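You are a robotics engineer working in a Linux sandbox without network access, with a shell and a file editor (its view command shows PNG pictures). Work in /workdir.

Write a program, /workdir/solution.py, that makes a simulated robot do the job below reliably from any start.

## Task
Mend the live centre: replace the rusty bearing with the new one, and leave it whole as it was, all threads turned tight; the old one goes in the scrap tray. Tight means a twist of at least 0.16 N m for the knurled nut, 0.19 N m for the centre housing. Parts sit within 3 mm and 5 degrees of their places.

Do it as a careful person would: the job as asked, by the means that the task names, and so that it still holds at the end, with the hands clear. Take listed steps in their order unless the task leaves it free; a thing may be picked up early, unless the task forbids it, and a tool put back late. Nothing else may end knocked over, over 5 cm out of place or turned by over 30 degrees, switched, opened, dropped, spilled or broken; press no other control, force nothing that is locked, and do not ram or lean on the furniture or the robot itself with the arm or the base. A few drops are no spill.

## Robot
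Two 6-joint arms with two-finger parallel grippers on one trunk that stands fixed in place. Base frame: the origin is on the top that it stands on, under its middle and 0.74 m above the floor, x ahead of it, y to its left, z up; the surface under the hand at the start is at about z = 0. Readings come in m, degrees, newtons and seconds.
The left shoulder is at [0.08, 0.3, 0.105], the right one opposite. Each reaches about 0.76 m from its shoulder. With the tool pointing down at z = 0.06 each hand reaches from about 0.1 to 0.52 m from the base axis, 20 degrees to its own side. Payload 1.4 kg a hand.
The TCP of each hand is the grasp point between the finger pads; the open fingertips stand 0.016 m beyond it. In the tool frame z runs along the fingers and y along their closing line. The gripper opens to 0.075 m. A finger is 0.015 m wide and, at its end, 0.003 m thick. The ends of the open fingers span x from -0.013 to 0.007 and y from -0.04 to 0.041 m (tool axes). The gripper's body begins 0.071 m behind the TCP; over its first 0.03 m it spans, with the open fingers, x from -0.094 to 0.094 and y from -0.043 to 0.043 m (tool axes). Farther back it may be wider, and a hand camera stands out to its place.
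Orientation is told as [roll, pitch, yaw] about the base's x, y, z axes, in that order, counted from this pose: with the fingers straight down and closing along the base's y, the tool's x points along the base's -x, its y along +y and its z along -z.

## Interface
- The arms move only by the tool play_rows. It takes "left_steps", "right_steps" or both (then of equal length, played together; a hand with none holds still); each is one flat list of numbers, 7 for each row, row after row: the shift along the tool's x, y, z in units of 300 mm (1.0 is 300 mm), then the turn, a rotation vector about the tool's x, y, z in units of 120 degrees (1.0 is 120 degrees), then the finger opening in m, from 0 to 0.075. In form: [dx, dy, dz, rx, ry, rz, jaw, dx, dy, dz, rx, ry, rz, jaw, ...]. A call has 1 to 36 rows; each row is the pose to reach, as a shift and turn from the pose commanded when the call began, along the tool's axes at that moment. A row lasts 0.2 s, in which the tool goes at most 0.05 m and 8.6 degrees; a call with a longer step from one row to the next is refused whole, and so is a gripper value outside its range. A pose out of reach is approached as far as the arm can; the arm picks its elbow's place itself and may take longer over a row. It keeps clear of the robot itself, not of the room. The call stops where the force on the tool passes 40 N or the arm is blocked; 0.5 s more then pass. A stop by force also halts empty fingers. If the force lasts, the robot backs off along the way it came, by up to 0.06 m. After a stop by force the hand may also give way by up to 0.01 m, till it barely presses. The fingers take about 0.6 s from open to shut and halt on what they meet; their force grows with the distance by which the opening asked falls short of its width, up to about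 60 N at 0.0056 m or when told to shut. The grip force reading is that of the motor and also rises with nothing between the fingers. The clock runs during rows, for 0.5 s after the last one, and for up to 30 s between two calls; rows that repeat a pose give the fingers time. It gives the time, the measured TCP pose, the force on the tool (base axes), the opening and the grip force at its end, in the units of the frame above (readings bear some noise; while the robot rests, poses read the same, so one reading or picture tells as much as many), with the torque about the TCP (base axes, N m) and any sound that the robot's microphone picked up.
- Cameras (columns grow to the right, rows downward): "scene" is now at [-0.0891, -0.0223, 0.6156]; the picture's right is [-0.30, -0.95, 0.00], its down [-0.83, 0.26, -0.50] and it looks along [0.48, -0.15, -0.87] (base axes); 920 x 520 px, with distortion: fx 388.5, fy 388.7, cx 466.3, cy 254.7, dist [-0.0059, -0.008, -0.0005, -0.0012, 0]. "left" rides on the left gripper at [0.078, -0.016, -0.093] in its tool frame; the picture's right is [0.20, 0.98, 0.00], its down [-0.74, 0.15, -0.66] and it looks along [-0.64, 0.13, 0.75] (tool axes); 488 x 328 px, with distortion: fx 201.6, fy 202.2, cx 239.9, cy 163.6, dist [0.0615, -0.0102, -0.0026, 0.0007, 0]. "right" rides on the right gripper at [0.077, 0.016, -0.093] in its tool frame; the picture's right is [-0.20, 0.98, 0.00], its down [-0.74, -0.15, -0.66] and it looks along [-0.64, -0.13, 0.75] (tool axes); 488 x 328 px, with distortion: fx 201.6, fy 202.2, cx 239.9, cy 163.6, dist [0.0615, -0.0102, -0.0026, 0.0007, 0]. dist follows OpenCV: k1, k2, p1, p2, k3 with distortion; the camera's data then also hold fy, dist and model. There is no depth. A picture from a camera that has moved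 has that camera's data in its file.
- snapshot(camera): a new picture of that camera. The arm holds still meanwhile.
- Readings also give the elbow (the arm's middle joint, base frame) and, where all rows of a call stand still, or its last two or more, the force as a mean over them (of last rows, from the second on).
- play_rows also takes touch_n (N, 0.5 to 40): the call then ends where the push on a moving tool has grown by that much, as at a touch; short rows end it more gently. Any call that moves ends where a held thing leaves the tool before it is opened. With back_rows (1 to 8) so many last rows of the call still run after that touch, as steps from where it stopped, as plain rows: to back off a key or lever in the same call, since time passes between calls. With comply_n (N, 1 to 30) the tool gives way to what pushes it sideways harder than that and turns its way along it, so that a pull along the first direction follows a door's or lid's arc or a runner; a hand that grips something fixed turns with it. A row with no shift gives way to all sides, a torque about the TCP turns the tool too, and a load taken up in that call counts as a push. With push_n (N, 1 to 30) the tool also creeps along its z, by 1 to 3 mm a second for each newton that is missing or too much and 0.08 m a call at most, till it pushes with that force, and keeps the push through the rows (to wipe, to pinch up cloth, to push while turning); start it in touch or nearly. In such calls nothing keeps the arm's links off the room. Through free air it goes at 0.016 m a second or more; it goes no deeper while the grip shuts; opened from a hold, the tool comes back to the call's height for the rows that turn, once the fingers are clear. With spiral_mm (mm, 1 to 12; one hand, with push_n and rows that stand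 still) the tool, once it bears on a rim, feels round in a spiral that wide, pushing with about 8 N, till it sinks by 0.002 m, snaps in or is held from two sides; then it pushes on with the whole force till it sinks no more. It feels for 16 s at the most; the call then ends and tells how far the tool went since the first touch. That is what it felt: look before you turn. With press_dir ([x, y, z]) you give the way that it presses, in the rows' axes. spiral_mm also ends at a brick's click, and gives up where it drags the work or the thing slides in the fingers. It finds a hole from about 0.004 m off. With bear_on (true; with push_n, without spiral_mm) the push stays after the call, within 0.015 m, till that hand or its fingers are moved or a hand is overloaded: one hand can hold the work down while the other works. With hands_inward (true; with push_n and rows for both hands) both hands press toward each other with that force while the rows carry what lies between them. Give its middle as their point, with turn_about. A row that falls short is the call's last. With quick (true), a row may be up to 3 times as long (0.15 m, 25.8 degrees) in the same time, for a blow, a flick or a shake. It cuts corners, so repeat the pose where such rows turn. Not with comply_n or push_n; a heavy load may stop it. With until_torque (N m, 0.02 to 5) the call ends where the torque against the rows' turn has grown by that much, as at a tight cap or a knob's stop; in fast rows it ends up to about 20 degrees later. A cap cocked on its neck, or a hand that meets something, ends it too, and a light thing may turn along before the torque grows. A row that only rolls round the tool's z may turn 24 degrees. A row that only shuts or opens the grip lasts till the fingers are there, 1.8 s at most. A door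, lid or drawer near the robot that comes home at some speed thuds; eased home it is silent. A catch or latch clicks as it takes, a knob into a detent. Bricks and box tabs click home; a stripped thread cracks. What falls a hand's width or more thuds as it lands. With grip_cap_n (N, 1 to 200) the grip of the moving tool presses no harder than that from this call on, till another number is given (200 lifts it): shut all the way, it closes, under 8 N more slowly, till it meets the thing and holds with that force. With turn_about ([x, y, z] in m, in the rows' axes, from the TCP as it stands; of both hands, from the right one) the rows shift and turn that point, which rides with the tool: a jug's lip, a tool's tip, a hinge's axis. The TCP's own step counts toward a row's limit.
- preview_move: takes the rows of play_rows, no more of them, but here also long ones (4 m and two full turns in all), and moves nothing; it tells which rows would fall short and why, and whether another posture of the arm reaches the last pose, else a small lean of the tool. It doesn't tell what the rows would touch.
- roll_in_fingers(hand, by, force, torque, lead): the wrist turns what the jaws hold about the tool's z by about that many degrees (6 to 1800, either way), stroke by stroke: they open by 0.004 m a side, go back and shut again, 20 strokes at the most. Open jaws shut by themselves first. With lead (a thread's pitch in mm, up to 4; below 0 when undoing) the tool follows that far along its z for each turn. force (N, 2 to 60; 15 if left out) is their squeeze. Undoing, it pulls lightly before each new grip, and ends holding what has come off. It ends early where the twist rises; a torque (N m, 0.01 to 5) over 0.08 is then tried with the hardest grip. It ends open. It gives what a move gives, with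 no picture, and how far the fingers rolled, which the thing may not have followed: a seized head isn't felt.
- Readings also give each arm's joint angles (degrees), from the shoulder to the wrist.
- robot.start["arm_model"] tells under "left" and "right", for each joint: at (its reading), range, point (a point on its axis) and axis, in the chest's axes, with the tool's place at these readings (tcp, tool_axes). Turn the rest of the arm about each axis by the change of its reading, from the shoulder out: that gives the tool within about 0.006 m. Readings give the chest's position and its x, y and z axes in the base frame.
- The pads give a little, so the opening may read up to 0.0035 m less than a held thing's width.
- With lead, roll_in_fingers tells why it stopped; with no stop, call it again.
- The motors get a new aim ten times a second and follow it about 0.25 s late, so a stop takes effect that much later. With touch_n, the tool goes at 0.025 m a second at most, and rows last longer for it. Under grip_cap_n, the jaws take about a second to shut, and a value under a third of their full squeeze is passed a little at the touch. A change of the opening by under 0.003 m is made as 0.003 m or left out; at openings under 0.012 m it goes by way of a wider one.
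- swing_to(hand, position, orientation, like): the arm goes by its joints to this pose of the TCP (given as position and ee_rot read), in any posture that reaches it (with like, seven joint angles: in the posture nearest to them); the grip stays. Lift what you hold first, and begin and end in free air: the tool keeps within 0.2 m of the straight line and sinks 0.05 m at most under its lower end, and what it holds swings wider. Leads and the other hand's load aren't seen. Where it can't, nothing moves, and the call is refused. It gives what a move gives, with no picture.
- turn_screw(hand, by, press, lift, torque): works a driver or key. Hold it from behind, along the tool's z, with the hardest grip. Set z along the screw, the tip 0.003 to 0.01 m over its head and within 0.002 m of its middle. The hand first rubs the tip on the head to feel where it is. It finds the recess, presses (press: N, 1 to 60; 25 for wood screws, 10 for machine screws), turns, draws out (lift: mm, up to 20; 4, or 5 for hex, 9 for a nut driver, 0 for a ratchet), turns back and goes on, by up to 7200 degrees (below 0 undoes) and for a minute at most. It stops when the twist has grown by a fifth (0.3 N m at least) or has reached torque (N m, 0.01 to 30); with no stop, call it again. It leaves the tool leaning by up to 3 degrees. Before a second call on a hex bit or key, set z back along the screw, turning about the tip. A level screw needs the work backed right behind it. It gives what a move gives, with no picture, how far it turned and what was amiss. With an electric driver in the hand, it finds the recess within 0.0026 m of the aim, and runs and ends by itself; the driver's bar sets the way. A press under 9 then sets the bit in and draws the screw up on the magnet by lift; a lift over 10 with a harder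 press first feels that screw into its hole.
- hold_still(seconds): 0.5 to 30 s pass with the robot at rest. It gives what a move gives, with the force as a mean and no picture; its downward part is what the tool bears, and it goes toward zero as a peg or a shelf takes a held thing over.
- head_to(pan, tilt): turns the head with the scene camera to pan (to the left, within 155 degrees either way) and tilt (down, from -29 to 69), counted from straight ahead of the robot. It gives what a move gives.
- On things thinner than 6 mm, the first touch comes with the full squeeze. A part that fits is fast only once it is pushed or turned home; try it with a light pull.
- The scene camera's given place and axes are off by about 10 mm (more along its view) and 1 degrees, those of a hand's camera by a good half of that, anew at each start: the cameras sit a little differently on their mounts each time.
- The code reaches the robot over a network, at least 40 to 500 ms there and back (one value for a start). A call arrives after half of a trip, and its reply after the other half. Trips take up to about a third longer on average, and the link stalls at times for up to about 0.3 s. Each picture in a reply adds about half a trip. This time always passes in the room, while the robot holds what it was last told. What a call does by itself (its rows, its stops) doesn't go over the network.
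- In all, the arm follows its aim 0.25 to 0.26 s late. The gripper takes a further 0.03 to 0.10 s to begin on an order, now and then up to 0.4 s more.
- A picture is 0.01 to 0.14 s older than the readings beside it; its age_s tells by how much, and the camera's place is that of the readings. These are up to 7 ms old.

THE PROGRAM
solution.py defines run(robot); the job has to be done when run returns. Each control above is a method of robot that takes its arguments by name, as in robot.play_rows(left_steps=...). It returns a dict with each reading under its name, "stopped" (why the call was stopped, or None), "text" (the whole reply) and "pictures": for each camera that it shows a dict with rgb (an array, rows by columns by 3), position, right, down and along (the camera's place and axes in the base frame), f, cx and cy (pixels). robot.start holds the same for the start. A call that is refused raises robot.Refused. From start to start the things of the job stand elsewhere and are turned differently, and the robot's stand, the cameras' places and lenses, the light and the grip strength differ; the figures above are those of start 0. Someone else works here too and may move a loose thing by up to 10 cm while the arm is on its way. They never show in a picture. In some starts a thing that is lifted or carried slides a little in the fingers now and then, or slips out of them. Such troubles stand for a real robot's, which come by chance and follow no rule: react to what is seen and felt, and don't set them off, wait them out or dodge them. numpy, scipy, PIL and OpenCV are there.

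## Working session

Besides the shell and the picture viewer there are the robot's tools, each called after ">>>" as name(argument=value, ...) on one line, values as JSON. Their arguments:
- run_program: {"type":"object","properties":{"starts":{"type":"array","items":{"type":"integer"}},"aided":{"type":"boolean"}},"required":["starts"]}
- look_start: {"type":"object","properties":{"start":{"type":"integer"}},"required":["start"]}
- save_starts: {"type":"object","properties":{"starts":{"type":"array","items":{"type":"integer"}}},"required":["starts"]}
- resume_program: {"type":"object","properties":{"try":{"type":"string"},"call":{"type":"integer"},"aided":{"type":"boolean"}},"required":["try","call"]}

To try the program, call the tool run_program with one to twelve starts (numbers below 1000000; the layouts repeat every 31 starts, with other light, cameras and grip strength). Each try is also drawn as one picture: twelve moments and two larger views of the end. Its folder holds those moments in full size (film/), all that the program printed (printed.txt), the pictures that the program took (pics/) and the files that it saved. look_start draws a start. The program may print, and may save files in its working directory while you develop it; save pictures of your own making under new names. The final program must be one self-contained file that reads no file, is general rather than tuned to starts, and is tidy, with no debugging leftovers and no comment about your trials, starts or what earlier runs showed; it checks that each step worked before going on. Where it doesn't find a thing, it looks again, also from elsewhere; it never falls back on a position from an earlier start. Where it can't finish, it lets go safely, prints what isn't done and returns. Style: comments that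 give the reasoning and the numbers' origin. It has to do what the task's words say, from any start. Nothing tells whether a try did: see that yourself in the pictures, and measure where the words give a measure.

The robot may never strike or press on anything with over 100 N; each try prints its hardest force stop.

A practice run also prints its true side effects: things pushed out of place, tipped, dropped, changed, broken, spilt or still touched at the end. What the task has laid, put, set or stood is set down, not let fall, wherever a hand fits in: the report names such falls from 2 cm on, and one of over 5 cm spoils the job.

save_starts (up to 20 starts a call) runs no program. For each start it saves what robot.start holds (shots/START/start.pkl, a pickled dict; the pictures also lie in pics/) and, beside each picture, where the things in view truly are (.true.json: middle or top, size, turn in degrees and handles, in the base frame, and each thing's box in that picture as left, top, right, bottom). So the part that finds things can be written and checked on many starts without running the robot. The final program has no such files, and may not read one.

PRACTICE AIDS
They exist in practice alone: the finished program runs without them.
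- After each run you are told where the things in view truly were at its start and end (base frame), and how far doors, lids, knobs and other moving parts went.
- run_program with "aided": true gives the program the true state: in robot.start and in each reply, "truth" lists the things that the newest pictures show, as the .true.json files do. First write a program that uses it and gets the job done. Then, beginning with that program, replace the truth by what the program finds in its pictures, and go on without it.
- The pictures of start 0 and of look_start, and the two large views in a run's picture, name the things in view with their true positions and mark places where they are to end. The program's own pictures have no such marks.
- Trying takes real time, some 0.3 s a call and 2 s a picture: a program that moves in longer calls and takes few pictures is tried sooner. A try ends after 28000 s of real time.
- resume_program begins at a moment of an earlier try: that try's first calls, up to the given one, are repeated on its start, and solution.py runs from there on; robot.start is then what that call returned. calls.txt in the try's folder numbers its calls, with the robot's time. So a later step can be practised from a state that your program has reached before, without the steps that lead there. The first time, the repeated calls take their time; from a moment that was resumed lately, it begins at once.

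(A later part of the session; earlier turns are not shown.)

```bash
cd /workdir; cat dev/src/e_things.py dev/src/f_bench.py
```

```text
from d_vision import *


# ---------------------------------------------------------------- the things, as measured in pictures

PITCH = 0.0015                              # of both threads
SHAFT_TOP = 0.126
TIP = 0.016                                 # the fingertips stand this far beyond the TCP
PLATE, PLATE_TOP = (0.045, 0.062), 0.010
CLAMP, CLAMP_TOP = (0.026, 0.032), 0.034
TRAY, TRAY_TOP, TRAY_FLOOR = (0.065, 0.050), 0.025, 0.004
LEAFLET, LEAFLET_TOP, LEAFLET_LEAN = (0.210, 0.0755), 0.265, 29.5     # a sheet that leans back over its foot
LEAFLET_HEEL = 0.042                        # the foot goes this much farther back
BORE = 0.008
BEVEL = 0.0003                              # a ring's rounded edges show so far inside its corners


@dataclass(eq=False)
class Part:
    """A ring of the stack.  Its frame is in the middle of its underside."""
    name: str
    radius: float
    height: float
    seat: float                             # the height of its underside when it is in place
    tint: tuple                             # of the band halfway across its top
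    band: tuple = None                      # a polished ring mirrors the table but for this band of its top
    turns: float = 0                        # of its thread
    turned: float = 0                       # how many of them are undone
    mounted: bool = True                    # on the shaft
    spot: np.ndarray = None                 # where it was last seen on the table
    weight = 0.0

    @property
    def balls(self):
        return np.c_[circle(self.radius - 0.006, self.height / 2, 4), [0.007] * 4]

    @property
    def width(self):
        return 2 * self.radius

    def blocks(self, at):
        return [block(at, radius=self.radius, top=at[2] + self.height)]

    def shape(self, ground=TABLE, on_shaft=False):
        r, h = self.radius, self.height
        inner, outer = self.band or (BORE, r)
        far = 115 if on_shaft else 170      # the shaft hides the far side
        if self.band:
            edges = [arc(outer, h, -far, far, 24, HUE), arc(inner, h, -far, far, 14, HUE, (-1, 0))]
        else:
            edges = [arc(r - BEVEL, BEVEL, -80, 80, 14, ground), arc(r - BEVEL, h - BEVEL, -80, 80, 8, ANY),
                     arc(r - BEVEL, h - BEVEL, 95, far, 7, ground), arc(r - BEVEL, h - BEVEL, -far, -95, 7, ground)]
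        return Shape(lambda eye: np.vstack(edges), circle((inner + outer) / 2, h, 12, -far, far), self.tint, (0.7, 0.3, 0.15), round=True)


class Housing(Part):
    weight = 7.5
    SHANK, BAND, SHOULDER = 0.011, (0.051, 0.079), 0.093

    @property
    def balls(self):
        return np.array([[0, 0, z, self.radius + 0.003] for z in (0.02, 0.05, 0.08)])

    @property
    def width(self):
        return 2 * self.SHANK

    def blocks(self, at):
        return [block(at, radius=self.radius, top=at[2] + self.SHOULDER), block(at, radius=self.SHANK, top=at[2] + self.height)]

    def shape(self, ground=TABLE, on_shaft=False):
        r, (low, high) = self.radius, self.BAND

        def outline(eye):
            return np.vstack([flanks(eye, r, low, high, 8, DARK), arc(r, low, -70, 70, 14, DARK, (0, -1)),
                              arc(r, high, -70, 70, 14, DARK, (0, 1)), arc(self.SHANK, self.height, 0, 330, 12, ANY),
                              flanks(eye, self.SHANK, self.SHOULDER + 0.01, self.height, 8, ANY)])
        spots = np.vstack([circle(r, z, 5, -60, 60) for z in (low + 0.007, high - 0.007)])
        return Shape(outline, spots, self.tint, round=True)


def parts():
    """The housing, the rings from the top down as the leaflet shows them, and the new bearing."""
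    return [Housing("centre housing", 0.0235, 0.156, 0.046, (-1.0, -0.1, -0.03), turns=3.3),
            Part("knurled nut", 0.015, 0.012, 0.115, (-0.8, -0.36, -0.09), turns=6.1),
            Part("green seal", 0.014, 0.008, 0.106, (-0.45, -0.47, 0.45)),
            Part("red bearing", 0.016, 0.009, 0.097, (-0.25, 0.38, -0.35), band=(0.0105, 0.0138)),
            Part("distance ring", 0.012, 0.008, 0.089, (-1.0, -0.3, -0.08)),
            Part("thrust race", 0.016, 0.012, 0.077, (0.1, -0.3, -0.07), band=(0.008, 0.0157)),
            Part("brass spacer", 0.013, 0.014, 0.063, (-0.3, 0.8, 0.22)),
            Part("rusty bearing", 0.0175, 0.011, 0.052, (-0.85, 0.2, -0.1)),
            Part("new bearing", 0.0175, 0.011, 0.052, (-0.2, -0.85, -0.11), band=(0.0102, 0.0152), mounted=False)]


def fixture_outline(eye):
    """The dark plate and the bright top of the clamp, where the live centre does not hide them."""
    column = [block((0, 0), radius=0.026, top=0.14), block((0, 0), radius=0.013, top=0.2)]
    clamp = block((0, 0), CLAMP, 0.002, CLAMP_TOP + 0.001)
    return np.vstack([unhidden(box_outline(eye, PLATE, PLATE_TOP, 0, 16, TABLE), eye, column + [clamp]),
                      unhidden(box_outline(eye, CLAMP, CLAMP_TOP, CLAMP_TOP, 10, LIGHT), eye, column)])


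def on_leaflet(across, up):
    """A point of the leaflet's front, whose frame has its y pointing away from the reader."""
    return stack(across * LEAFLET[0], (2 * up - 1) * LEAFLET[1], up * LEAFLET_TOP)


def leaflet_outline(eye):
    edges = [straight(on_leaflet(-1, 0), on_leaflet(1, 0), (0, -1, 0), 24, TABLE, 0.02)]
    for side in (-1, 1):                    # seen from beyond its end, a side stands before the foot
        kind = LIGHT if side * eye[0] > LEAFLET[0] else TABLE
        edges.append(straight(on_leaflet(side, 0), on_leaflet(side, 0.55), (side, 0, 0), 12, kind))
    return np.vstack(edges)


def feet_outline(eye):
    """The robot's two foot plates, without the stretches that the arms hide."""
    edges = box_outline(eye, FOOT, 0.002, 0.002, 20, TABLE)
    edges = edges[(edges[:, 1] > 0.05) | (edges[:, 0] < -0.03) & (edges[:, 1] < -0.04)]
    edges[:, :2] += (0.06, -0.3)
    return np.vstack([edges, edges * [1, -1, 1, 1, -1, 1, 1, -1, 1, 1]])


def finger_points(opening, side, points):
    """Points of a finger, given in mm with y counted from its pad."""
    return (np.array(points) / 1000 + [0, opening / 2, 0]) * [1, side, 1]


def fingers_outline(opening):
    edges = []
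    for side in (-1, 1):
        tip, pad, heel, back, knee, root = finger_points(opening, side, [
            (5.1, 2.8, 16), (5.1, 0, 16), (-7.7, 0, 16), (-42.8, 1.5, -25), (5.1, 7.6, -10.9), (5.1, 21.9, -45)])
        out = np.array([0, side, 0])
        edges += [straight(tip, knee, out, 10, DARK), straight(knee, root, out, 14, DARK), straight(tip, pad, UP, 3, DARK, 0.35),
                  straight(pad, heel, -out, 4, DARK, 0.25), straight(heel, back, -out, 14, DARK)]
    return np.vstack(edges)


FINGER_HULLS = ([(5, 3, 16), (5, 0, 16), (-8, 0, 16), (5, 7.6, -11), (-43, 1.5, -25), (5, 0, -25)],
                [(5, 7.6, -11), (5, 0, -11), (-43, 1.5, -25), (6, 30, -60), (6, 0, -60), (-60, 3, -60)],
                [(-70, -40, -60), (-70, 20, -60), (10, 20, -60), (10, -40, -60), (20, 20, -100), (20, -40, -100)])
FIXTURE = Shape(fixture_outline, lattice([-0.03, 0, 0.03], [-0.052, 0.052], [PLATE_TOP]) * [0.8, 0.9, 1], (-0.7, -0.37, -0.08))
SCRAP_TRAY = Shape(lambda eye: box_outline(eye, np.subtract(TRAY, 0.0015), TRAY_TOP, 0.002, 10, TABLE),
                   lattice([-0.048, 0, 0.048], [-0.034, 0, 0.034], [0.015]), (-0.3, 0.85, -0.15), (0.5, 0.35, 0.15))
LEAFLET_FRONT = Shape(leaflet_outline, on_leaflet(*lattice(np.linspace(-0.93, 0.93, 8), [0.03, 0.3, 0.65]).T), (0.35, -0.2, -0.05), (0.35, 0.13, 0.08))
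from e_things import *


# ---------------------------------------------------------------- the bench: where things are

TIPS_POINT = np.array([-0.001, 0, TIP])     # between the fingertips, in the tool frame
TCP = np.zeros(3)
TILTS = (0, -10, 10, -20, 20, -30, 30)
SURE = 0.5                                  # the least merit of a match that is believed


class Bench:
    """Knows what stands where, looks for things, and takes the arms past them."""

    def __init__(self, robot):
        self.robot = robot
        self.arms = [Arm(robot, side) for side in ("left", "right")]
        self.parts = parts()
        self.housing, self.nut, *self.rings, self.rusty, self.new = self.parts
        self.fixture = self.tray = self.leaflet = None      # [x, y, z, yaw]
        self.arm = self.helper = self.free = self.wall = None
        self.stowed = set()

    # -- obstacles and ways

    def other(self, arm):
        return self.arms[arm is self.arms[0]]

    def blocks(self, arm, without=()):
        other = self.other(arm)
        found = [*MAST, *(block(a.base, FOOT, 0, FOOT_TOP) for a in self.arms),
                 block(other.base - [0.06, 0], (0.06, 0), 0.065 + arm.berth, 0.7),                 # the folded arm
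                 block(other.base + [0.1, 0], (0.12, 0), 0.09, 0.7, bottom=0.35),
                 block(self.fixture, PLATE, 0, PLATE_TOP, self.fixture[3]),
                 block(self.fixture, CLAMP, 0, CLAMP_TOP, self.fixture[3]),
                 block(self.leaflet, LEAFLET, 0, LEAFLET_TOP, self.leaflet[3], LEAFLET_LEAN), self.wall]
        if self.tray is not None and "tray" not in without:
            found.append(block(self.tray, TRAY, 0, TRAY_TOP, self.tray[3]))
        if "shaft" not in without:
            found += [block(self.fixture, radius=0.022, top=0.052), block(self.fixture, radius=BORE, top=SHAFT_TOP)]
        for part in self.parts:
            at = self.place_of(part)
            if at is not None and part not in without and not (part.mounted and "shaft" in without):
                found += part.blocks(at)
        return found

    def place_of(self, part):
        if any(arm.held is part for arm in self.arms):
            return None
        return self.on_axis(part.seat + part.turned * PITCH) if part.mounted else part.spot

    def on_axis(self, z):
        return np.r_[self.fixture[:2], z]

    def stance(self, arm, points, in_tool, without=(), **options):
        yaw, tilt, room = stances(arm, np.array(points), in_tool, self.blocks(arm, without), **options)
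        say(f"  stance yaw_rel {wrap(yaw-arm.bearing_to(np.array(points[0]))):.0f} tilt {tilt:.0f} room {room*1000:.0f}")  #DEV
        if room < 0:
            raise Trouble("the hand has no room there")
        return yaw, tilt

    def go(self, arm, pose, **options):
        """Takes one arm to a pose, once the other is out of its way."""
        self.stow(self.other(arm))
        self.stowed.discard(arm)
        self.travel(arm, pose, **options)

    def travel(self, arm, pose, **options):
        heavy = arm.held is self.housing    # it would swing in the fingers if it were tipped or hurried
        arm.follow(route(arm, pose, self.blocks(arm), 0.6 if heavy else 1.0, heavy), **options)
        self.check_hold(arm)
        if norm(arm.pose[:3] - pose[:3]) > 0.015:
            raise Trouble("the arm was stopped on its way")

    def check_hold(self, arm):
        if arm.held and not arm.has(arm.held):
            raise Trouble(f"the {arm.held.name} slipped out")

    def stow(self, *arms):
        """Folds arms up and back, over their own feet and out of the head camera's view."""
        for arm in (a for a in arms if a not in self.stowed):
            # Never turned outward: there it would hide the table, or meet a wall.
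            inward = -np.sign(arm.base[1])
            bearing = inward * np.clip(inward * arm.bearing_to(arm.pose), 0, 15)
            self.travel(arm, np.r_[arm.base + 0.22 * about(2, bearing)[:2, 0], 0.41, bearing, 65], jaw=min(arm.jaw, 0.04), rest=1)
            self.stowed.add(arm)

    # -- pictures

    def head_view(self, picture):
        """The robot's own feet show how the head camera truly sits."""
        view = View(picture)
        view.learn_table(np.vstack([circle(r, 0, 25, -110, 110) for r in (0.07, 0.085, 0.1)]))     # round the mast
        for arm in self.arms:
            for centre, radius in zip(*body(arm, arm.q)):
                view.hide(apply(inverse(view.frame), centre + 0.7 * radius * lattice(*[[-1, 1]] * 3)))
        told = view.frame
        feet = match(view, Shape(feet_outline), lambda x: inverse(told @ nudge(x)), np.zeros(6),
                     [0.008, 0.008, 0.014, 0.014, 0.014, 0.014], gap=4, tries=2500)
        say("  feet", feet)  #DEV
        if feet.merit > SURE:
            view.frame = told @ nudge(feet.values)
        keep_view(view, "head")  #DEV
        return view

    def head_look(self, pan=0):
        self.robot.head_to(pan=pan, tilt=62)
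        return self.head_view(self.robot.snapshot(camera="scene")["pictures"]["scene"])

    def survey(self):
        """A head picture of the whole table."""
        self.stow(*self.arms)
        return self.head_look()

    def look(self, arm):
        picture = self.robot.snapshot(camera=arm.side)["pictures"][arm.side]
        view = View(picture)
        # The joints may have crept since the last reply; the picture tells where they stood.
        arm.q = arm.chain.joints(view.frame @ inverse(arm.told_camera))
        view.frame, to_camera = arm.tool @ arm.camera, inverse(arm.camera)
        for side in (-1, 1):
            for hull in FINGER_HULLS:
                view.hide(apply(to_camera, finger_points(arm.opening, side, hull)))
        near = self.free[norm(self.free[:, :2] - view.frame[:2, 3]).argsort()[:300]]
        view.learn_table(near)
        keep_view(view, arm.side)  #DEV
        return view

    def find_camera(self, arm, picture, opening):
        """The fingers' outline shows how the hand camera truly sits on the gripper."""
        view, edges = View(picture), fingers_outline(opening)
        told = arm.told_camera = inverse(arm.chain.forward(arm.q)) @ view.frame
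        fingers = match(view, Shape(lambda eye: edges), lambda x: inverse(told @ nudge(x)), np.zeros(6),
                        [0.004, 0.004, 0.008, 0.006, 0.006, 0.006], gap=4, tries=3000)
        say("  fingers", arm.side, fingers)  #DEV
        arm.camera = told @ nudge(fingers.values)
        return fingers.outline > 0.7

    def sight_fixture(self, arm):
        """Looks, and corrects the arm's joint offsets by where the fixture shows."""
        view = self.look(arm)
        clear = view.open.copy()
        if arm.held:
            view.hide(apply(inverse(arm.camera) @ arm.grasp, np.r_[circle(arm.held.radius, 0, 12), circle(arm.held.radius, arm.held.height, 12)]))
        fixture = frame(self.fixture[:3], about(2, self.fixture[3]))
        for widen in (1, 5):
            doubt = arm.doubt + np.diag((widen * arm.BACKLASH) ** 2)
            seen = match(view, FIXTURE, lambda e: inverse(arm.placed(arm.q, e) @ arm.camera) @ fixture, arm.steady, doubt,
                         gap=4, tries=500 if arm.calibrated and widen == 1 else 3000)
            if seen.merit > SURE and seen.outline > 0.7:
                before = arm.pose  #DEV
                arm.learn(seen.values, doubt, seen.doubt)
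                say("  fixture", str(seen)[:26], arm.error * ([1] * 6 + [1e3] * 3 + [1, 1]), "shift", (arm.pose - before) * [1e3, 1e3, 1e3, 1, 1])  #DEV
                view.frame, view.open = arm.tool @ arm.camera, clear
                return view
            say("  fixture NOT SEEN", seen)  #DEV
        raise Trouble("the fixture does not show in the hand camera")

    def sight_held(self, arm, view):
        """Measures how the held part sits: it may have slid along the pads or swung between them."""
        seen = match(view, arm.held.shape(ANY), lambda x: inverse(arm.camera) @ arm.grasp @ nudge(x), np.zeros(6),
                     [0.003, 0.0005, 0.003, 0.01, 0.07, 0.001], tries=1200)
        say("  held", arm.held.name, seen, tint_of(view, arm.held.shape(ANY), inverse(arm.camera) @ arm.grasp @ nudge(seen.values)))  #DEV
        if seen.merit > SURE:
            arm.grasp = arm.grasp @ nudge(seen.values)
        say("  grasp", arm.grasp[:3, 3] * 1000, "level at", round(level_tilt(arm), 1))  #DEV
        check_held(arm)  #DEV
        return seen.merit > SURE

    def sight_mounted(self, part, view, z):
        """The height of a part on the shaft, or None if it does not show about there."""
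        seen = match(view, part.shape(ANY, on_shaft=True), standing(view), [*self.on_axis(z), 0], [0.0007, 0.0007, 0.003, 1])
        say("  mounted", part.name, seen, tint_of(view, part.shape(ANY, on_shaft=True), standing(view)(seen.values)))  #DEV
        return seen.values[2] if seen.merit > SURE else None

    # -- finding things

    def map_table(self):
        for arm in self.arms:
            self.find_camera(arm, self.robot.start["pictures"][arm.side], arm.opening)
        # The hands start close to the leaflet, so it is found before they move.
        if not (self.spy_work(self.head_view(self.robot.start["pictures"]["scene"]))
                or any(self.spy_work(self.head_look(pan)) for pan in (0, 25, -25, 50, -50))):
            raise Trouble("the live centre or its leaflet is not to be seen")
        # The plate lies square to the wall, which is somewhere behind the leaflet and both hands.
        out = about(2, self.fixture[3])[:, 0]
        out = out * np.sign(out @ (self.leaflet[:3] - self.fixture[:3]))
        corners = apply(frame(self.leaflet[:3], about(2, self.leaflet[3])), stack([-LEAFLET[0], LEAFLET[0]], LEAFLET[1] + LEAFLET_HEEL, 0))
        depth = max((corners @ out).max(), *((body(arm, arm.q)[0] @ out).max() + 0.06 for arm in self.arms))
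        self.wall = block(out * (depth + 0.5), (0.5, 2), 0, 2, self.fixture[3])
        self.arm, self.helper = sorted(self.arms, key=lambda arm: norm(arm.base - self.fixture[:2]))
        view = self.survey()
        self.spy_work(view)
        # Parts are put only where 45 mm round about is bare table.
        spots = lattice(np.arange(-0.15, 0.5, 0.015), np.arange(-0.75, 0.75, 0.015), [0])
        around = np.vstack([circle(r, 0, 12) for r in (0.01, 0.028, 0.045)])
        self.free = spots[view.sample(view.layers[..., 3], view.project(spots[:, None] + around)).min(1) > 0.55]
        self.spy_tray(view)
        self.spy(self.new, view)

    def spy_work(self, view):
        """Finds the fixture and the leaflet, anywhere in front of the robot."""
        places = lattice(np.arange(-0.15, 0.55, 0.008), np.arange(-0.7, 0.7, 0.008), [0], np.arange(0, 180, 15))
        fixture = sweep(view, FIXTURE, places, [0.004, 0.004, 0.001, 5], gap=2.5)
        places = lattice(np.arange(0.15, 0.65, 0.012), np.arange(-0.5, 0.5, 0.025), [0], np.arange(-170, 11, 4))
        leaflet = sweep(view, LEAFLET_FRONT, places, [0.012, 0.02, 0.001, 3], gap=3.5)
        say("  fixture", fixture, "\n  leaflet", leaflet)  #DEV
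        if min(fixture.merit, leaflet.merit) > SURE:
            self.fixture, self.leaflet = fixture.values * [1, 1, 0, 1], leaflet.values * [1, 1, 0, 1]
        return min(fixture.merit, leaflet.merit) > SURE

    def spy_tray(self, view):
        places = lattice(np.arange(-0.1, 0.65, 0.012), np.arange(-0.75, 0.75, 0.012), [0], np.arange(0, 180, 15))
        seen = sweep(view, SCRAP_TRAY, places, [0.008, 0.008, 0.004, 7], gap=4)
        say("  tray", seen)  #DEV
        if seen.colour > 0.55 and seen.outline > 0.4:
            self.tray = seen.values
            return True
        return False

    def spy(self, part, view):
        """Searches all that a picture shows of the table, but for the places of the other parts."""
        places = lattice(np.arange(-0.2, 0.6, 0.004), np.arange(-0.8, 0.8, 0.004), [0], [0])
        places = places[view.shows(view.project(places[:, :3] + part.height / 2 * UP))]
        for other in self.parts:
            if other is not part and other.spot is not None:
                places = places[norm(places[:, :2] - other.spot[:2]) > 0.02]
        far = view.frame[2, 3] > 0.5
        seen = sweep(view, part.shape(), places, [0.003, 0.003, 0.001 if far else 0.004, 1], gap=1.5 if far else 2.5)
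        say("  spy", part.name, seen, tint_of(view, part.shape(), standing(view)(seen.values)))  #DEV
        if seen.merit > SURE:
            part.spot = seen.values[:3]
        return seen.merit > SURE

    def search(self, spy, name, near):
        """Looks with the hand from here, with the head, and with the hand from all over the table."""
        print(f"Looking for the {name}.")
        for arm in self.arms:
            if arm not in self.stowed and spy(self.look(arm)):
                return
        if spy(self.survey()):
            return
        posts = lattice(np.arange(-0.08, 0.4, 0.14), np.arange(-0.63, 0.7, 0.14), [0.16])
        posts = posts[norm(posts[:, None] - self.free)[:, :].min(1) < 0.175]
        for post in posts[norm(posts[:, :2] - near[:2]).argsort()][:10]:
            try:
                self.go(self.arm, placing(post, TCP, *self.stance(self.arm, [post], TCP, give=20)), rest=1)
            except Trouble:
                continue
            if spy(self.look(self.arm)):
                return
        raise Trouble(f"the {name} is not to be found")

    # -- choosing places

    def free_spots(self, arms, apart):
        spots = self.free
        for arm in arms:
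            spots = spots[np.abs(norm(spots[:, :2] - arm.base) - 0.28) < 0.13]
            spots = spots[distances(spots + 0.001 * UP, self.blocks(arm)).min(1) > apart]
        return spots

    def ring_spots(self, arms, count=1):
        """The handiest free spots: near the fixture, with room to put a ring and take it again."""
        spots = self.free_spots(arms, 0.045)
        spots = spots[norm(spots - self.fixture[:3]).argsort()][:150]
        room = np.min([stances(arm, spots[:, None] + np.outer([0.002, 0.04], UP), TIPS_POINT, self.blocks(arm),
                               yaws=np.arange(-60, 61, 30))[:, 2] for arm in arms], 0)
        cost = norm(spots - self.fixture[:3]) + 8 * np.maximum(AMPLE - room, 0)
        chosen = []
        for k in cost.argsort():
            if len(chosen) < count and room[k] > 0.005 and all(norm(spots[k] - c) > 0.06 for c in chosen):
                chosen.append(spots[k])
        if not chosen:
            raise Trouble("there is no free place on the table")
        return chosen

    def housing_spot(self, arm, tilt):
        """The housing topples at a touch, so it goes where the arm will keep farthest from it."""
        held, arm.held = arm.held, None
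        ends = self.ring_spots([arm], 7) + [p[:3] for p in (self.tray, self.new.spot) if p is not None]
        ways = np.linspace(self.on_axis(0.16), np.array(ends) + 0.02 * UP, 6)
        poses = stack(*np.moveaxis(ways, -1, 0), arm.bearing_to(ways), 0).reshape(-1, 5)
        swing = stack(*self.on_axis(0.13), arm.bearing_to(self.fixture) + np.linspace(-120, 120, 12), 0)
        centres, radii = body(arm, arm.chain.joints(tool_frame(np.r_[poses, swing])))
        arm.held = held
        spots = self.free_spots([arm], 0.07)
        spare = np.array([(distances(centres, self.housing.blocks(spot)).min(-1) - radii).min(-1) for spot in spots]).clip(max=0.07)
        room = stances(arm, spots[:, None] + np.outer([0, 0.06], UP), arm.grasp[:3, 3], self.blocks(arm), tilts=(tilt,), yaws=np.arange(-40, 41, 20))[:, 2]
        score = 3 * room.clip(max=0.02) + spare.min(1) + 2 * spare.mean(1) - 0.04 * norm(spots - self.fixture[:3])
        if not len(spots) or room[score.argmax()] < 0:
            raise Trouble("there is no free place for the housing")
        say("  housing spot", spots[score.argmax()], room[score.argmax()], spare[score.argmax()].min())  #DEV
        return spots[score.argmax()]


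def level_tilt(arm):
    """The tilt of the tool at which the held part is level."""
    return float(atand(-arm.grasp[0, 2], -arm.grasp[2, 2]))
```

```bash
cd /workdir; cat dev/src/g_job.py
```

```text
from f_bench import *


# ---------------------------------------------------------------- the job

RING_GRIP, HARD_GRIP = 20, 200              # N; 200 lifts the cap
HOUSING_TILT = 35                           # only tilted so far can the hand lift it over the nut
SHANK_HOLD = 0.119                          # the TCP over the housing's rim, when carrying it
# The pads' friction is about 0.38, so a grip of F slips at a twist of 0.76 F r.  The twist reads
# up to 0.1 N m too high from the wrist's friction; a reading of TIGHT is thus 0.25 N m or more.
SLIP_TWIST, AT_SEAT, TIGHT = 0.40, 0.26, 0.35


class Job(Bench):

    def mend(self):
        self.map_table()
        self.calibrate(self.arm)
        for part in (self.housing, self.nut, *self.rings):
            self.carry(part, self.park)
        self.carry(self.rusty, self.scrap)
        for part in (self.new, *self.rings[::-1], self.nut, self.housing):
            self.carry(part, self.mount)
        self.stow(*self.arms)

    def calibrate(self, arm):
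        """The first look at the fixture is from beside it, as the hand may still be 2 cm off."""
        foot, ahead = self.on_axis(PLATE_TOP), np.array([-0.065, 0, 0.175])
        for yaws in (np.arange(-90, 91, 10), np.arange(30, 111, 10), np.arange(-110, -29, 10)):
            try:
                self.go(arm, placing(foot, ahead, *self.stance(arm, [foot], ahead, tilts=(10, 0, 20, 30), yaws=yaws, give=15)), rest=1)
                return self.sight_fixture(arm)
            except Trouble as trouble:
                print(f"Looking again: {trouble}.")
        raise Trouble("the hand camera does not find the fixture")

    def carry(self, part, put):
        """Takes a part from wherever it is and puts it; after any mishap it starts from what it finds."""
        for _ in range(12):
            say(f"=== {part.name}: {put.__name__}")  #DEV
            arm = self.scrapper() if put == self.scrap else self.arm
            try:
                if put == self.mount and part.mounted:
                    return self.tighten(part) if part.turns else None
                if arm.held is part:
                    put(arm, part)
                    if put != self.mount:
                        return
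                elif self.other(arm).held is part:
                    self.park(self.other(arm), part, arm)
                elif part.mounted:
                    self.take_off(part)
                elif part is self.housing:
                    self.take_up_housing()
                else:
                    self.take_up(part, arm)
            except Trouble as trouble:
                print(f"{part.name.capitalize()}: {trouble}; trying again.")
                self.recover()
        raise Trouble(f"the {part.name} would not go where it belongs")

    def reaches(self, arm, point, without):
        """Whether a nearly upright hand can work at this point of the table."""
        points = point + np.outer([0.002, 0.04], UP)
        return stances(arm, points, TIPS_POINT, self.blocks(arm, without), tilts=TILTS[:5])[2]

    def scrapper(self):
        if self.tray is None:
            return self.arm
        return max((self.arm, self.helper), key=lambda arm: min(self.reaches(arm, self.tray[:3] + 0.07 * UP, ["tray"]), 0.02))

    def recover(self):
        """Draws the hands up and out of the work, and notes where a lost part may be."""
        for arm in (a for a in self.arms if a not in self.stowed):
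            here, lost = arm.pose, arm.held if arm.held and not arm.has(arm.held) else None
            over_shaft = norm(here[:2] - self.fixture[:2]) < 0.03
            if lost:
                arm.held, lost.spot = None, here[:3] * [1, 1, 0]
            if not arm.held and arm.jaw < 0.045:
                arm.grip(0.055, load=0)
            clear = 0.265 if arm.held is self.housing else 0.235 if self.housing.mounted or lost is self.housing else 0.16
            arm.line(np.r_[here[:2], max(here[2], clear if over_shaft else 0.06), here[3:]], rest=1)
            if lost and over_shaft:
                self.go(arm, self.over_shaft(lost), rest=1)
                z = self.sight_mounted(lost, self.sight_fixture(arm), lost.seat + lost.turns * PITCH)
                if z is not None:
                    lost.mounted, lost.turned, lost.spot = True, lost.turns, None

    # -- on the table

    def take_up(self, part, wanted):
        """Takes a ring with the wanted arm, or with the other if that gets at it much better."""
        for _ in range(4):
            if part.spot is None:
                self.search(lambda view: self.spy(part, view), part.name, self.fixture)
            arm = max((wanted, self.other(wanted)), key=lambda arm: min(self.reaches(arm, part.spot, [part]), 0.004))
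            if not arm.calibrated:
                self.calibrate(arm)
            yaw, tilt = self.stance(arm, part.spot + np.outer([0.002, 0.03], UP), TIPS_POINT, [part], tilts=TILTS)
            self.go(arm, placing(part.spot + 0.03 * UP, TIPS_POINT, yaw, tilt), jaw=part.width + 0.018, rest=1)
            if self.sight_loose(arm, part):
                break
        else:
            raise Trouble("it is not where it seemed to be")
        # The fingertips go down onto the table, so that they take the ring by its whole height.
        low = placing(part.spot, TIPS_POINT, yaw, tilt)
        arm.settle(moved(low, 0.008 * UP), within=0.002)
        if arm.touch_down(low) > 0.007:
            raise Trouble("a finger came down on something")
        self.take(arm, part, np.r_[part.spot[:2], apply(arm.tool, TIPS_POINT[None])[0, 2] - 0.0005])
        arm.line(moved(arm.pose, 0.03 * UP))
        self.check_hold(arm)

    def sight_loose(self, arm, part):
        """Finds a part under the hand; tells whether it is near enough to take from here."""
        view, expected = self.look(arm), part.spot
        seen = match(view, part.shape(), standing(view), [*expected, 0], [0.007, 0.007, 0.005, 1], gap=3, tries=1000)
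        say("  loose", part.name, seen, "off", (seen.values[:3] - expected) * 1000, tint_of(view, part.shape(), standing(view)(seen.values)))  #DEV
        if seen.merit > SURE:
            part.spot = seen.values[:3]
            return norm(part.spot - expected) < 0.012
        self.search(lambda view: self.spy(part, view), part.name, expected)
        return False

    def take_up_housing(self):
        arm, part = self.arm, self.housing
        for _ in range(4):
            yaw, tilt = self.stance(arm, part.spot + np.outer([SHANK_HOLD, SHANK_HOLD + 0.06], UP), TCP, [part], tilts=(HOUSING_TILT,))
            self.go(arm, placing(part.spot + (part.height + 0.035) * UP, TCP, yaw, 15), jaw=0.06, rest=1)
            if self.sight_loose(arm, part):
                break
        else:
            raise Trouble("it is not where it seemed to be")
        for _ in range(2):
            arm.settle(placing(part.spot + SHANK_HOLD * UP, TCP, yaw, tilt), within=0.0015)
            if not self.sight_loose(arm, part):
                raise Trouble("it is not between the fingers")
            if norm(arm.pose[:2] - part.spot[:2]) < 0.0025:
                break
        self.take(arm, part, part.spot)
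        arm.line(moved(arm.pose, 0.04 * UP), step=0.012, load=part.weight, rest=1)
        self.check_hold(arm)

    def take(self, arm, part, at):
        """Shuts the fingers on a part that stands at that place."""
        arm.grip(0.0, grip_cap_n=HARD_GRIP if part is self.housing else RING_GRIP)
        if not arm.has(part):
            raise Trouble(f"the fingers shut to {arm.opening * 1000:.0f} mm, which is not its width")
        arm.grasp = inverse(arm.tool) @ frame(at, about(2, arm.pose[3]))
        arm.grasp[1, 3] = 0                 # the fingers centre it
        arm.held, part.spot, part.mounted = part, None, False

    def park(self, arm, part, taker=None):
        """Puts a part on the table, where the taker (if it is the other arm) can get at it too."""
        for _ in range(4):
            if part is self.housing:
                spot, tilts = self.housing_spot(arm, level_tilt(arm)), (level_tilt(arm),)
            else:
                spot, tilts = self.ring_spots({arm, taker or arm})[0], (level_tilt(arm), *TILTS)
            yaw, tilt = self.stance(arm, spot + np.outer([0.002, 0.05], UP), arm.grasp[:3, 3], tilts=tilts)
            self.go(arm, placing(spot + 0.03 * UP, arm.grasp[:3, 3], yaw, tilt), rest=1)
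            view = self.look(arm)
            self.sight_held(arm, view)
            if part is self.housing:
                tilt = level_tilt(arm)
                break
            pixels = view.project(spot + np.r_[circle(0.008, 0, 8), circle(0.018, 0, 16)])
            say("  bare", view.sample(view.layers[..., 3], pixels).mean())  #DEV
            if view.sample(view.layers[..., 3], pixels).mean() > 0.5:
                break
            self.free = self.free[norm(self.free - spot) > 0.05]        # something has been put there
        self.set_down(arm, part, spot, yaw, tilt)

    def scrap(self, arm, part):
        for _ in range(4):
            if self.tray is None:
                self.search(self.spy_tray, "scrap tray", self.fixture)
            floor = self.tray[:3] + TRAY_FLOOR * UP
            yaw, tilt = self.stance(arm, floor + np.outer([0.005, 0.11], UP), arm.grasp[:3, 3], ["tray"], tilts=(level_tilt(arm), *TILTS))
            self.go(arm, placing(floor + 0.11 * UP, arm.grasp[:3, 3], yaw, tilt), rest=1)
            expected, view = self.tray, self.look(arm)
            if not self.spy_tray(view):
                self.search(self.spy_tray, "scrap tray", expected)
            elif norm(self.tray[:2] - expected[:2]) < 0.02:
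                return self.set_down(arm, part, self.tray[:3] + TRAY_FLOOR * UP, yaw, tilt)
        raise Trouble("the tray is not where it seemed to be")

    def set_down(self, arm, part, spot, yaw, tilt):
        askew = part.radius * abs(sind(tilt - level_tilt(arm)))
        low = placing(spot + askew * UP, arm.grasp[:3, 3], yaw, tilt)
        if arm.pose[2] - low[2] > 0.04 or part is self.housing:
            arm.line(moved(low, 0.012 * UP), rest=1)
        over = arm.touch_down(low, 0.022)
        self.check_hold(arm)
        if over > 0.012:
            raise Trouble("it came down on something")
        part.spot = (arm.tool @ arm.grasp)[:3, 3] - askew * UP
        self.let_go(arm, part.height + 0.035 - SHANK_HOLD if part is self.housing else 0.035)

    def let_go(self, arm, rise):
        part, arm.held = arm.held, None
        arm.grip(part.width + (0.035 if part is self.housing else 0.014), load=0)
        arm.line(moved(arm.pose, rise * UP))

    # -- on the shaft

    def over_shaft(self, part):
        """The pose from which the fingers go straight down round a part on the shaft."""
        arm = self.arm
        if part is self.housing:
            heights = part.seat + SHANK_HOLD + np.array([0, 0.1])
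            yaw, _ = self.stance(arm, [self.on_axis(z) for z in heights], TCP, ["shaft"], tilts=(HOUSING_TILT,))
            return np.r_[self.on_axis(0.237), yaw, 15]
        yaw, tilt = self.stance(arm, [self.on_axis(part.seat), self.on_axis(0.135)], TIPS_POINT, ["shaft"], give=5)
        return placing(self.on_axis(0.142), TIPS_POINT, yaw, tilt)

    def take_off(self, part):
        arm, above = self.arm, self.over_shaft(part)
        self.go(arm, above, jaw=0.06 if part is self.housing else 0.05)
        raise_by = 0.0
        for _ in range(6):
            if part.turned < part.turns:
                self.unscrew(part)
            at = self.on_axis(part.seat + part.turned * PITCH)
            if part is self.housing:
                hold = placing(at + SHANK_HOLD * UP, TCP, above[3], HOUSING_TILT)
            else:                           # the tips stay just clear of the ring below, which may be wider
                hold = placing(at + (0.0025 + raise_by) * UP, TIPS_POINT, *above[3:])
            arm.line(hold, jaw=max(arm.jaw, 0.05), rest=1)
            if part is not self.housing:
                self.sight_mounted(part, self.sight_fixture(arm), at[2])
            arm.settle(hold)
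            try:
                self.take(arm, part, at)
            except Trouble:                 # too wide is the ring below, too narrow the bare shaft
                raise_by += 0.002 if arm.opening > part.width else -0.002
                arm.grip(0.05)
                continue
            # A thread catches again at the least turn forward, so it is turned back as it is lifted.
            lifted = moved(hold, 0.009 * UP, yaw=15 if part.turns else 0)
            arm.line(lifted, step=0.003, load=part.weight, rest=1)
            self.check_hold(arm)
            if lifted[2] - arm.pose[2] < 0.005:
                break
            arm.held, part.mounted, part.turned = None, True, max(part.turns - 0.5, 0)
            arm.grip(0.05, load=0)
        else:
            raise Trouble("it does not come off")
        arm.line(placing(self.on_axis(SHAFT_TOP + 0.014), arm.grasp[:3, 3], *lifted[3:]), step=0.015)
        self.check_hold(arm)

    def mount(self, arm, part):
        top = SHAFT_TOP + 0.001             # the nut stands a little over the shaft
        seat = part.seat + part.turns * PITCH
        # Where it strikes the shaft's end, the next tries go round about what the camera says.
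        for aside in [np.zeros(3)] * 2 + list(circle(0.004 if part is self.housing else 0.002, 0, 5)):
            for _ in range(3):
                tilt = level_tilt(arm) if abs(level_tilt(arm)) > 2 else 0
                try:
                    yaw, tilt = self.stance(arm, [self.on_axis(seat), self.on_axis(top + 0.008)], arm.grasp[:3, 3], ["shaft"], tilts=(tilt,), give=4)
                except Trouble:             # it sits too askew in the fingers: take it afresh
                    return self.park(arm, part)
                above = placing(self.on_axis(top + 0.01), arm.grasp[:3, 3], yaw, tilt)
                if norm(arm.pose[:2] - self.fixture[:2]) > 0.03:
                    self.go(arm, moved(above, 0.004 * UP), rest=1)
                else:
                    arm.line(above, rest=2)
                self.check_hold(arm)
                # With the housing in hand the camera looks over the fixture.
                self.sight_held(arm, self.look(arm) if part is self.housing else self.sight_fixture(arm))
                if norm((arm.tool @ arm.grasp)[:2, 3] - self.fixture[:2]) < 0.004 and abs(level_tilt(arm) - tilt) < 3:
                    break

            def at(z):
                return placing(self.on_axis(z) + aside, arm.grasp[:3, 3], yaw, tilt)

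            arm.settle(at(top + 0.005), within=0.0008)
            check_held(arm)  #DEV
            # Short stages keep the push small if it jams: the arm gives about 1 mm for each newton.
            for z in np.arange(top - 0.01, seat + 0.004, -0.022):
                arm.line(at(z), step=0.008, rest=1)
                self.check_hold(arm)
                say(f"  stage {z:.3f} residual {(arm.pose-at(z))[:3]*1000}")  #DEV
                if arm.pose[2] - at(z)[2] > 0.005:
                    break
            else:
                over = arm.touch_down(at(seat), 0.012)
                self.check_hold(arm)
                if over < 0.005 and (part is not self.nut or self.start_thread(arm, at(seat + over))):
                    break
            print(f"The {part.name} did not go on; trying again.")
            arm.line(moved(at(top + 0.01), yaw=10 if part.turns else 0), step=0.012)
            self.check_hold(arm)
        else:
            raise Trouble("it does not go on the shaft")
        part.mounted, part.turned = True, part.turns
        if part.turns:
            arm.held = None
            arm.grip(part.width + 0.016, load=0)
        else:
            self.let_go(arm, SHAFT_TOP + 0.016 + TIP - arm.pose[2])
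            self.sight_mounted(part, self.sight_fixture(arm), seat)  #DEV

    def start_thread(self, arm, seated):
        """Turns the nut forward under a light push; if it has caught, a light pull does not lift it."""
        arm.line(moved(seated, -0.003 * UP, yaw=-45))
        low = arm.pose
        arm.line(moved(low, 0.007 * UP), rest=1)
        self.check_hold(arm)
        say(f"  pull: rose {(arm.pose[2]-low[2])*1000:.1f}")  #DEV
        return arm.pose[2] - low[2] < 0.004

    # -- threads

    def hold_height(self, part):
        """The TCP's height for turning: low on the housing's shank, on nearly all of the nut."""
        return part.seat + np.clip(part.turned, 0, part.turns) * PITCH + (0.114 if part is self.housing else 0.003 + TIP)

    def swing(self, part):
        """The widest clear range of yaw for turning a part, and the tilt for it."""
        arm, yaws, best = self.arm, np.arange(-125, 126, 5), (0, 0, 0, 0)
        heights = self.hold_height(part) + PITCH * (np.array([[0], [part.turns + 1]]) - part.turned)
        for tilt in (0, 8, 16, 24) if part is self.housing else (0,):
            poses = stack(*self.fixture[:2], heights, arm.bearing_to(self.fixture) + yaws, tilt)
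            clear = (clearance(arm, poses, self.blocks(arm, ["shaft"]), give=0.5) > 0.008).all(0)
            for run in np.split(np.arange(len(yaws)), np.flatnonzero(np.diff(clear)) + 1):
                if clear[run[0]]:
                    best = max(best, (yaws[run[-1]] - yaws[run[0]] - 2 * tilt, yaws[run[0]], yaws[run[-1]], tilt))
        say("  swing", best)  #DEV
        if best[0] < 20:
            raise Trouble("the hand has no room to turn it")
        return best[1:]

    def stroke(self, part, first, last, tilt, grip):
        """Opens, winds to the first yaw, grips and turns to the last; gives the twist at the end."""
        arm, bearing = self.arm, self.arm.bearing_to(self.fixture)

        def rows(a, b):
            n = int(norm((b - a)[3:]) / 23 + norm((b - a)[:3]) / 0.02) + 1
            return a + np.r_[np.arange(1, n), n - 0.25, n][:, None] / n * (b - a)

        here, start = arm.pose, np.r_[self.on_axis(self.hold_height(part)), bearing + first, tilt]
        here[3] = bearing + wrap(here[3] - bearing)
        turns = (last - first - 5 * np.sign(last - first)) / 360       # 5 degrees go in play and wind-up
        part.turned += turns
        back, forth = rows(here, start), rows(start, np.r_[self.on_axis(self.hold_height(part)), bearing + last, tilt])
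        done = arm.follow(np.r_[back, forth], jaw=[part.width + 0.016] * len(back) + [0.0] * len(forth), rest=1, grip_cap_n=grip)
        say(f"  stroke turned {part.turned:.2f} twist {arm.twist} lag {arm.aim - arm.q}")  #DEV
        if not done or not arm.has(part):
            part.turned -= turns
            raise Trouble("the fingers lost it in turning")
        return arm.twist

    def unscrew(self, part):
        arm = self.arm
        arm.line(np.r_[self.on_axis(self.hold_height(part)), arm.pose[3], self.swing(part)[2]], rest=1)
        self.sight_mounted(part, self.sight_fixture(arm), part.seat + part.turned * PITCH)
        low, high, tilt = self.swing(part)
        slips = 0
        while part.turned < part.turns + 0.2:
            before = part.turned
            if self.stroke(part, low, high, tilt, HARD_GRIP) > TIGHT:    # the fingers slid round it
                part.turned, slips = before, slips + 1
                if slips > 3:
                    raise Trouble("it does not come loose")
        part.turned = part.turns
        arm.grip(part.width + 0.02)
        arm.line(np.r_[arm.pose[:3], arm.bearing_to(self.fixture) + (low + high) / 2, tilt])

    def tighten(self, part):
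        """Runs a part down with a grip that slips at a safe twist, until that twist is reached."""
        arm, (low, high, tilt) = self.arm, self.swing(part)
        grip = SLIP_TWIST / (0.38 * part.width) + 3     # the grip comes out 3 N under its cap
        while self.stroke(part, high, low, tilt, grip) < AT_SEAT:
            if part.turned < -2:
                part.turned = part.turns
                raise Trouble("it turns without getting tight")
        part.turned = 0
        for _ in range(4):
            twist = self.stroke(part, (low + high) / 2 + 25, (low + high) / 2 - 25, tilt, grip)
            if twist > TIGHT:
                break
            grip *= 1.2 if twist > AT_SEAT else 1
        else:
            raise Trouble("it does not get tight")
        part.turned = 0
        arm.follow([arm.pose], jaw=part.width + 0.025, rest=1)
        self.sight_mounted(part, self.sight_fixture(arm), part.seat)
        arm.line(np.r_[self.on_axis(0.237 if part is self.housing else 0.158), arm.pose[3:]])
        print(f"The {part.name} is tight: the wrist read {twist:.2f} N m.")

    def give_up(self, trouble):
        print(f"Not done: {trouble}.")
        for step in (self.recover, lambda: [self.park(arm, arm.held) for arm in self.arms if arm.held], lambda: self.stow(*self.arms)):
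            try:
                step()
            except Trouble as further:
                print(f"In letting go: {further}.")


def run(robot):
    job = Job(robot)
    try:
        job.mend()
        print("The live centre is mended.")
    except Trouble as trouble:
        job.give_up(trouble)
```

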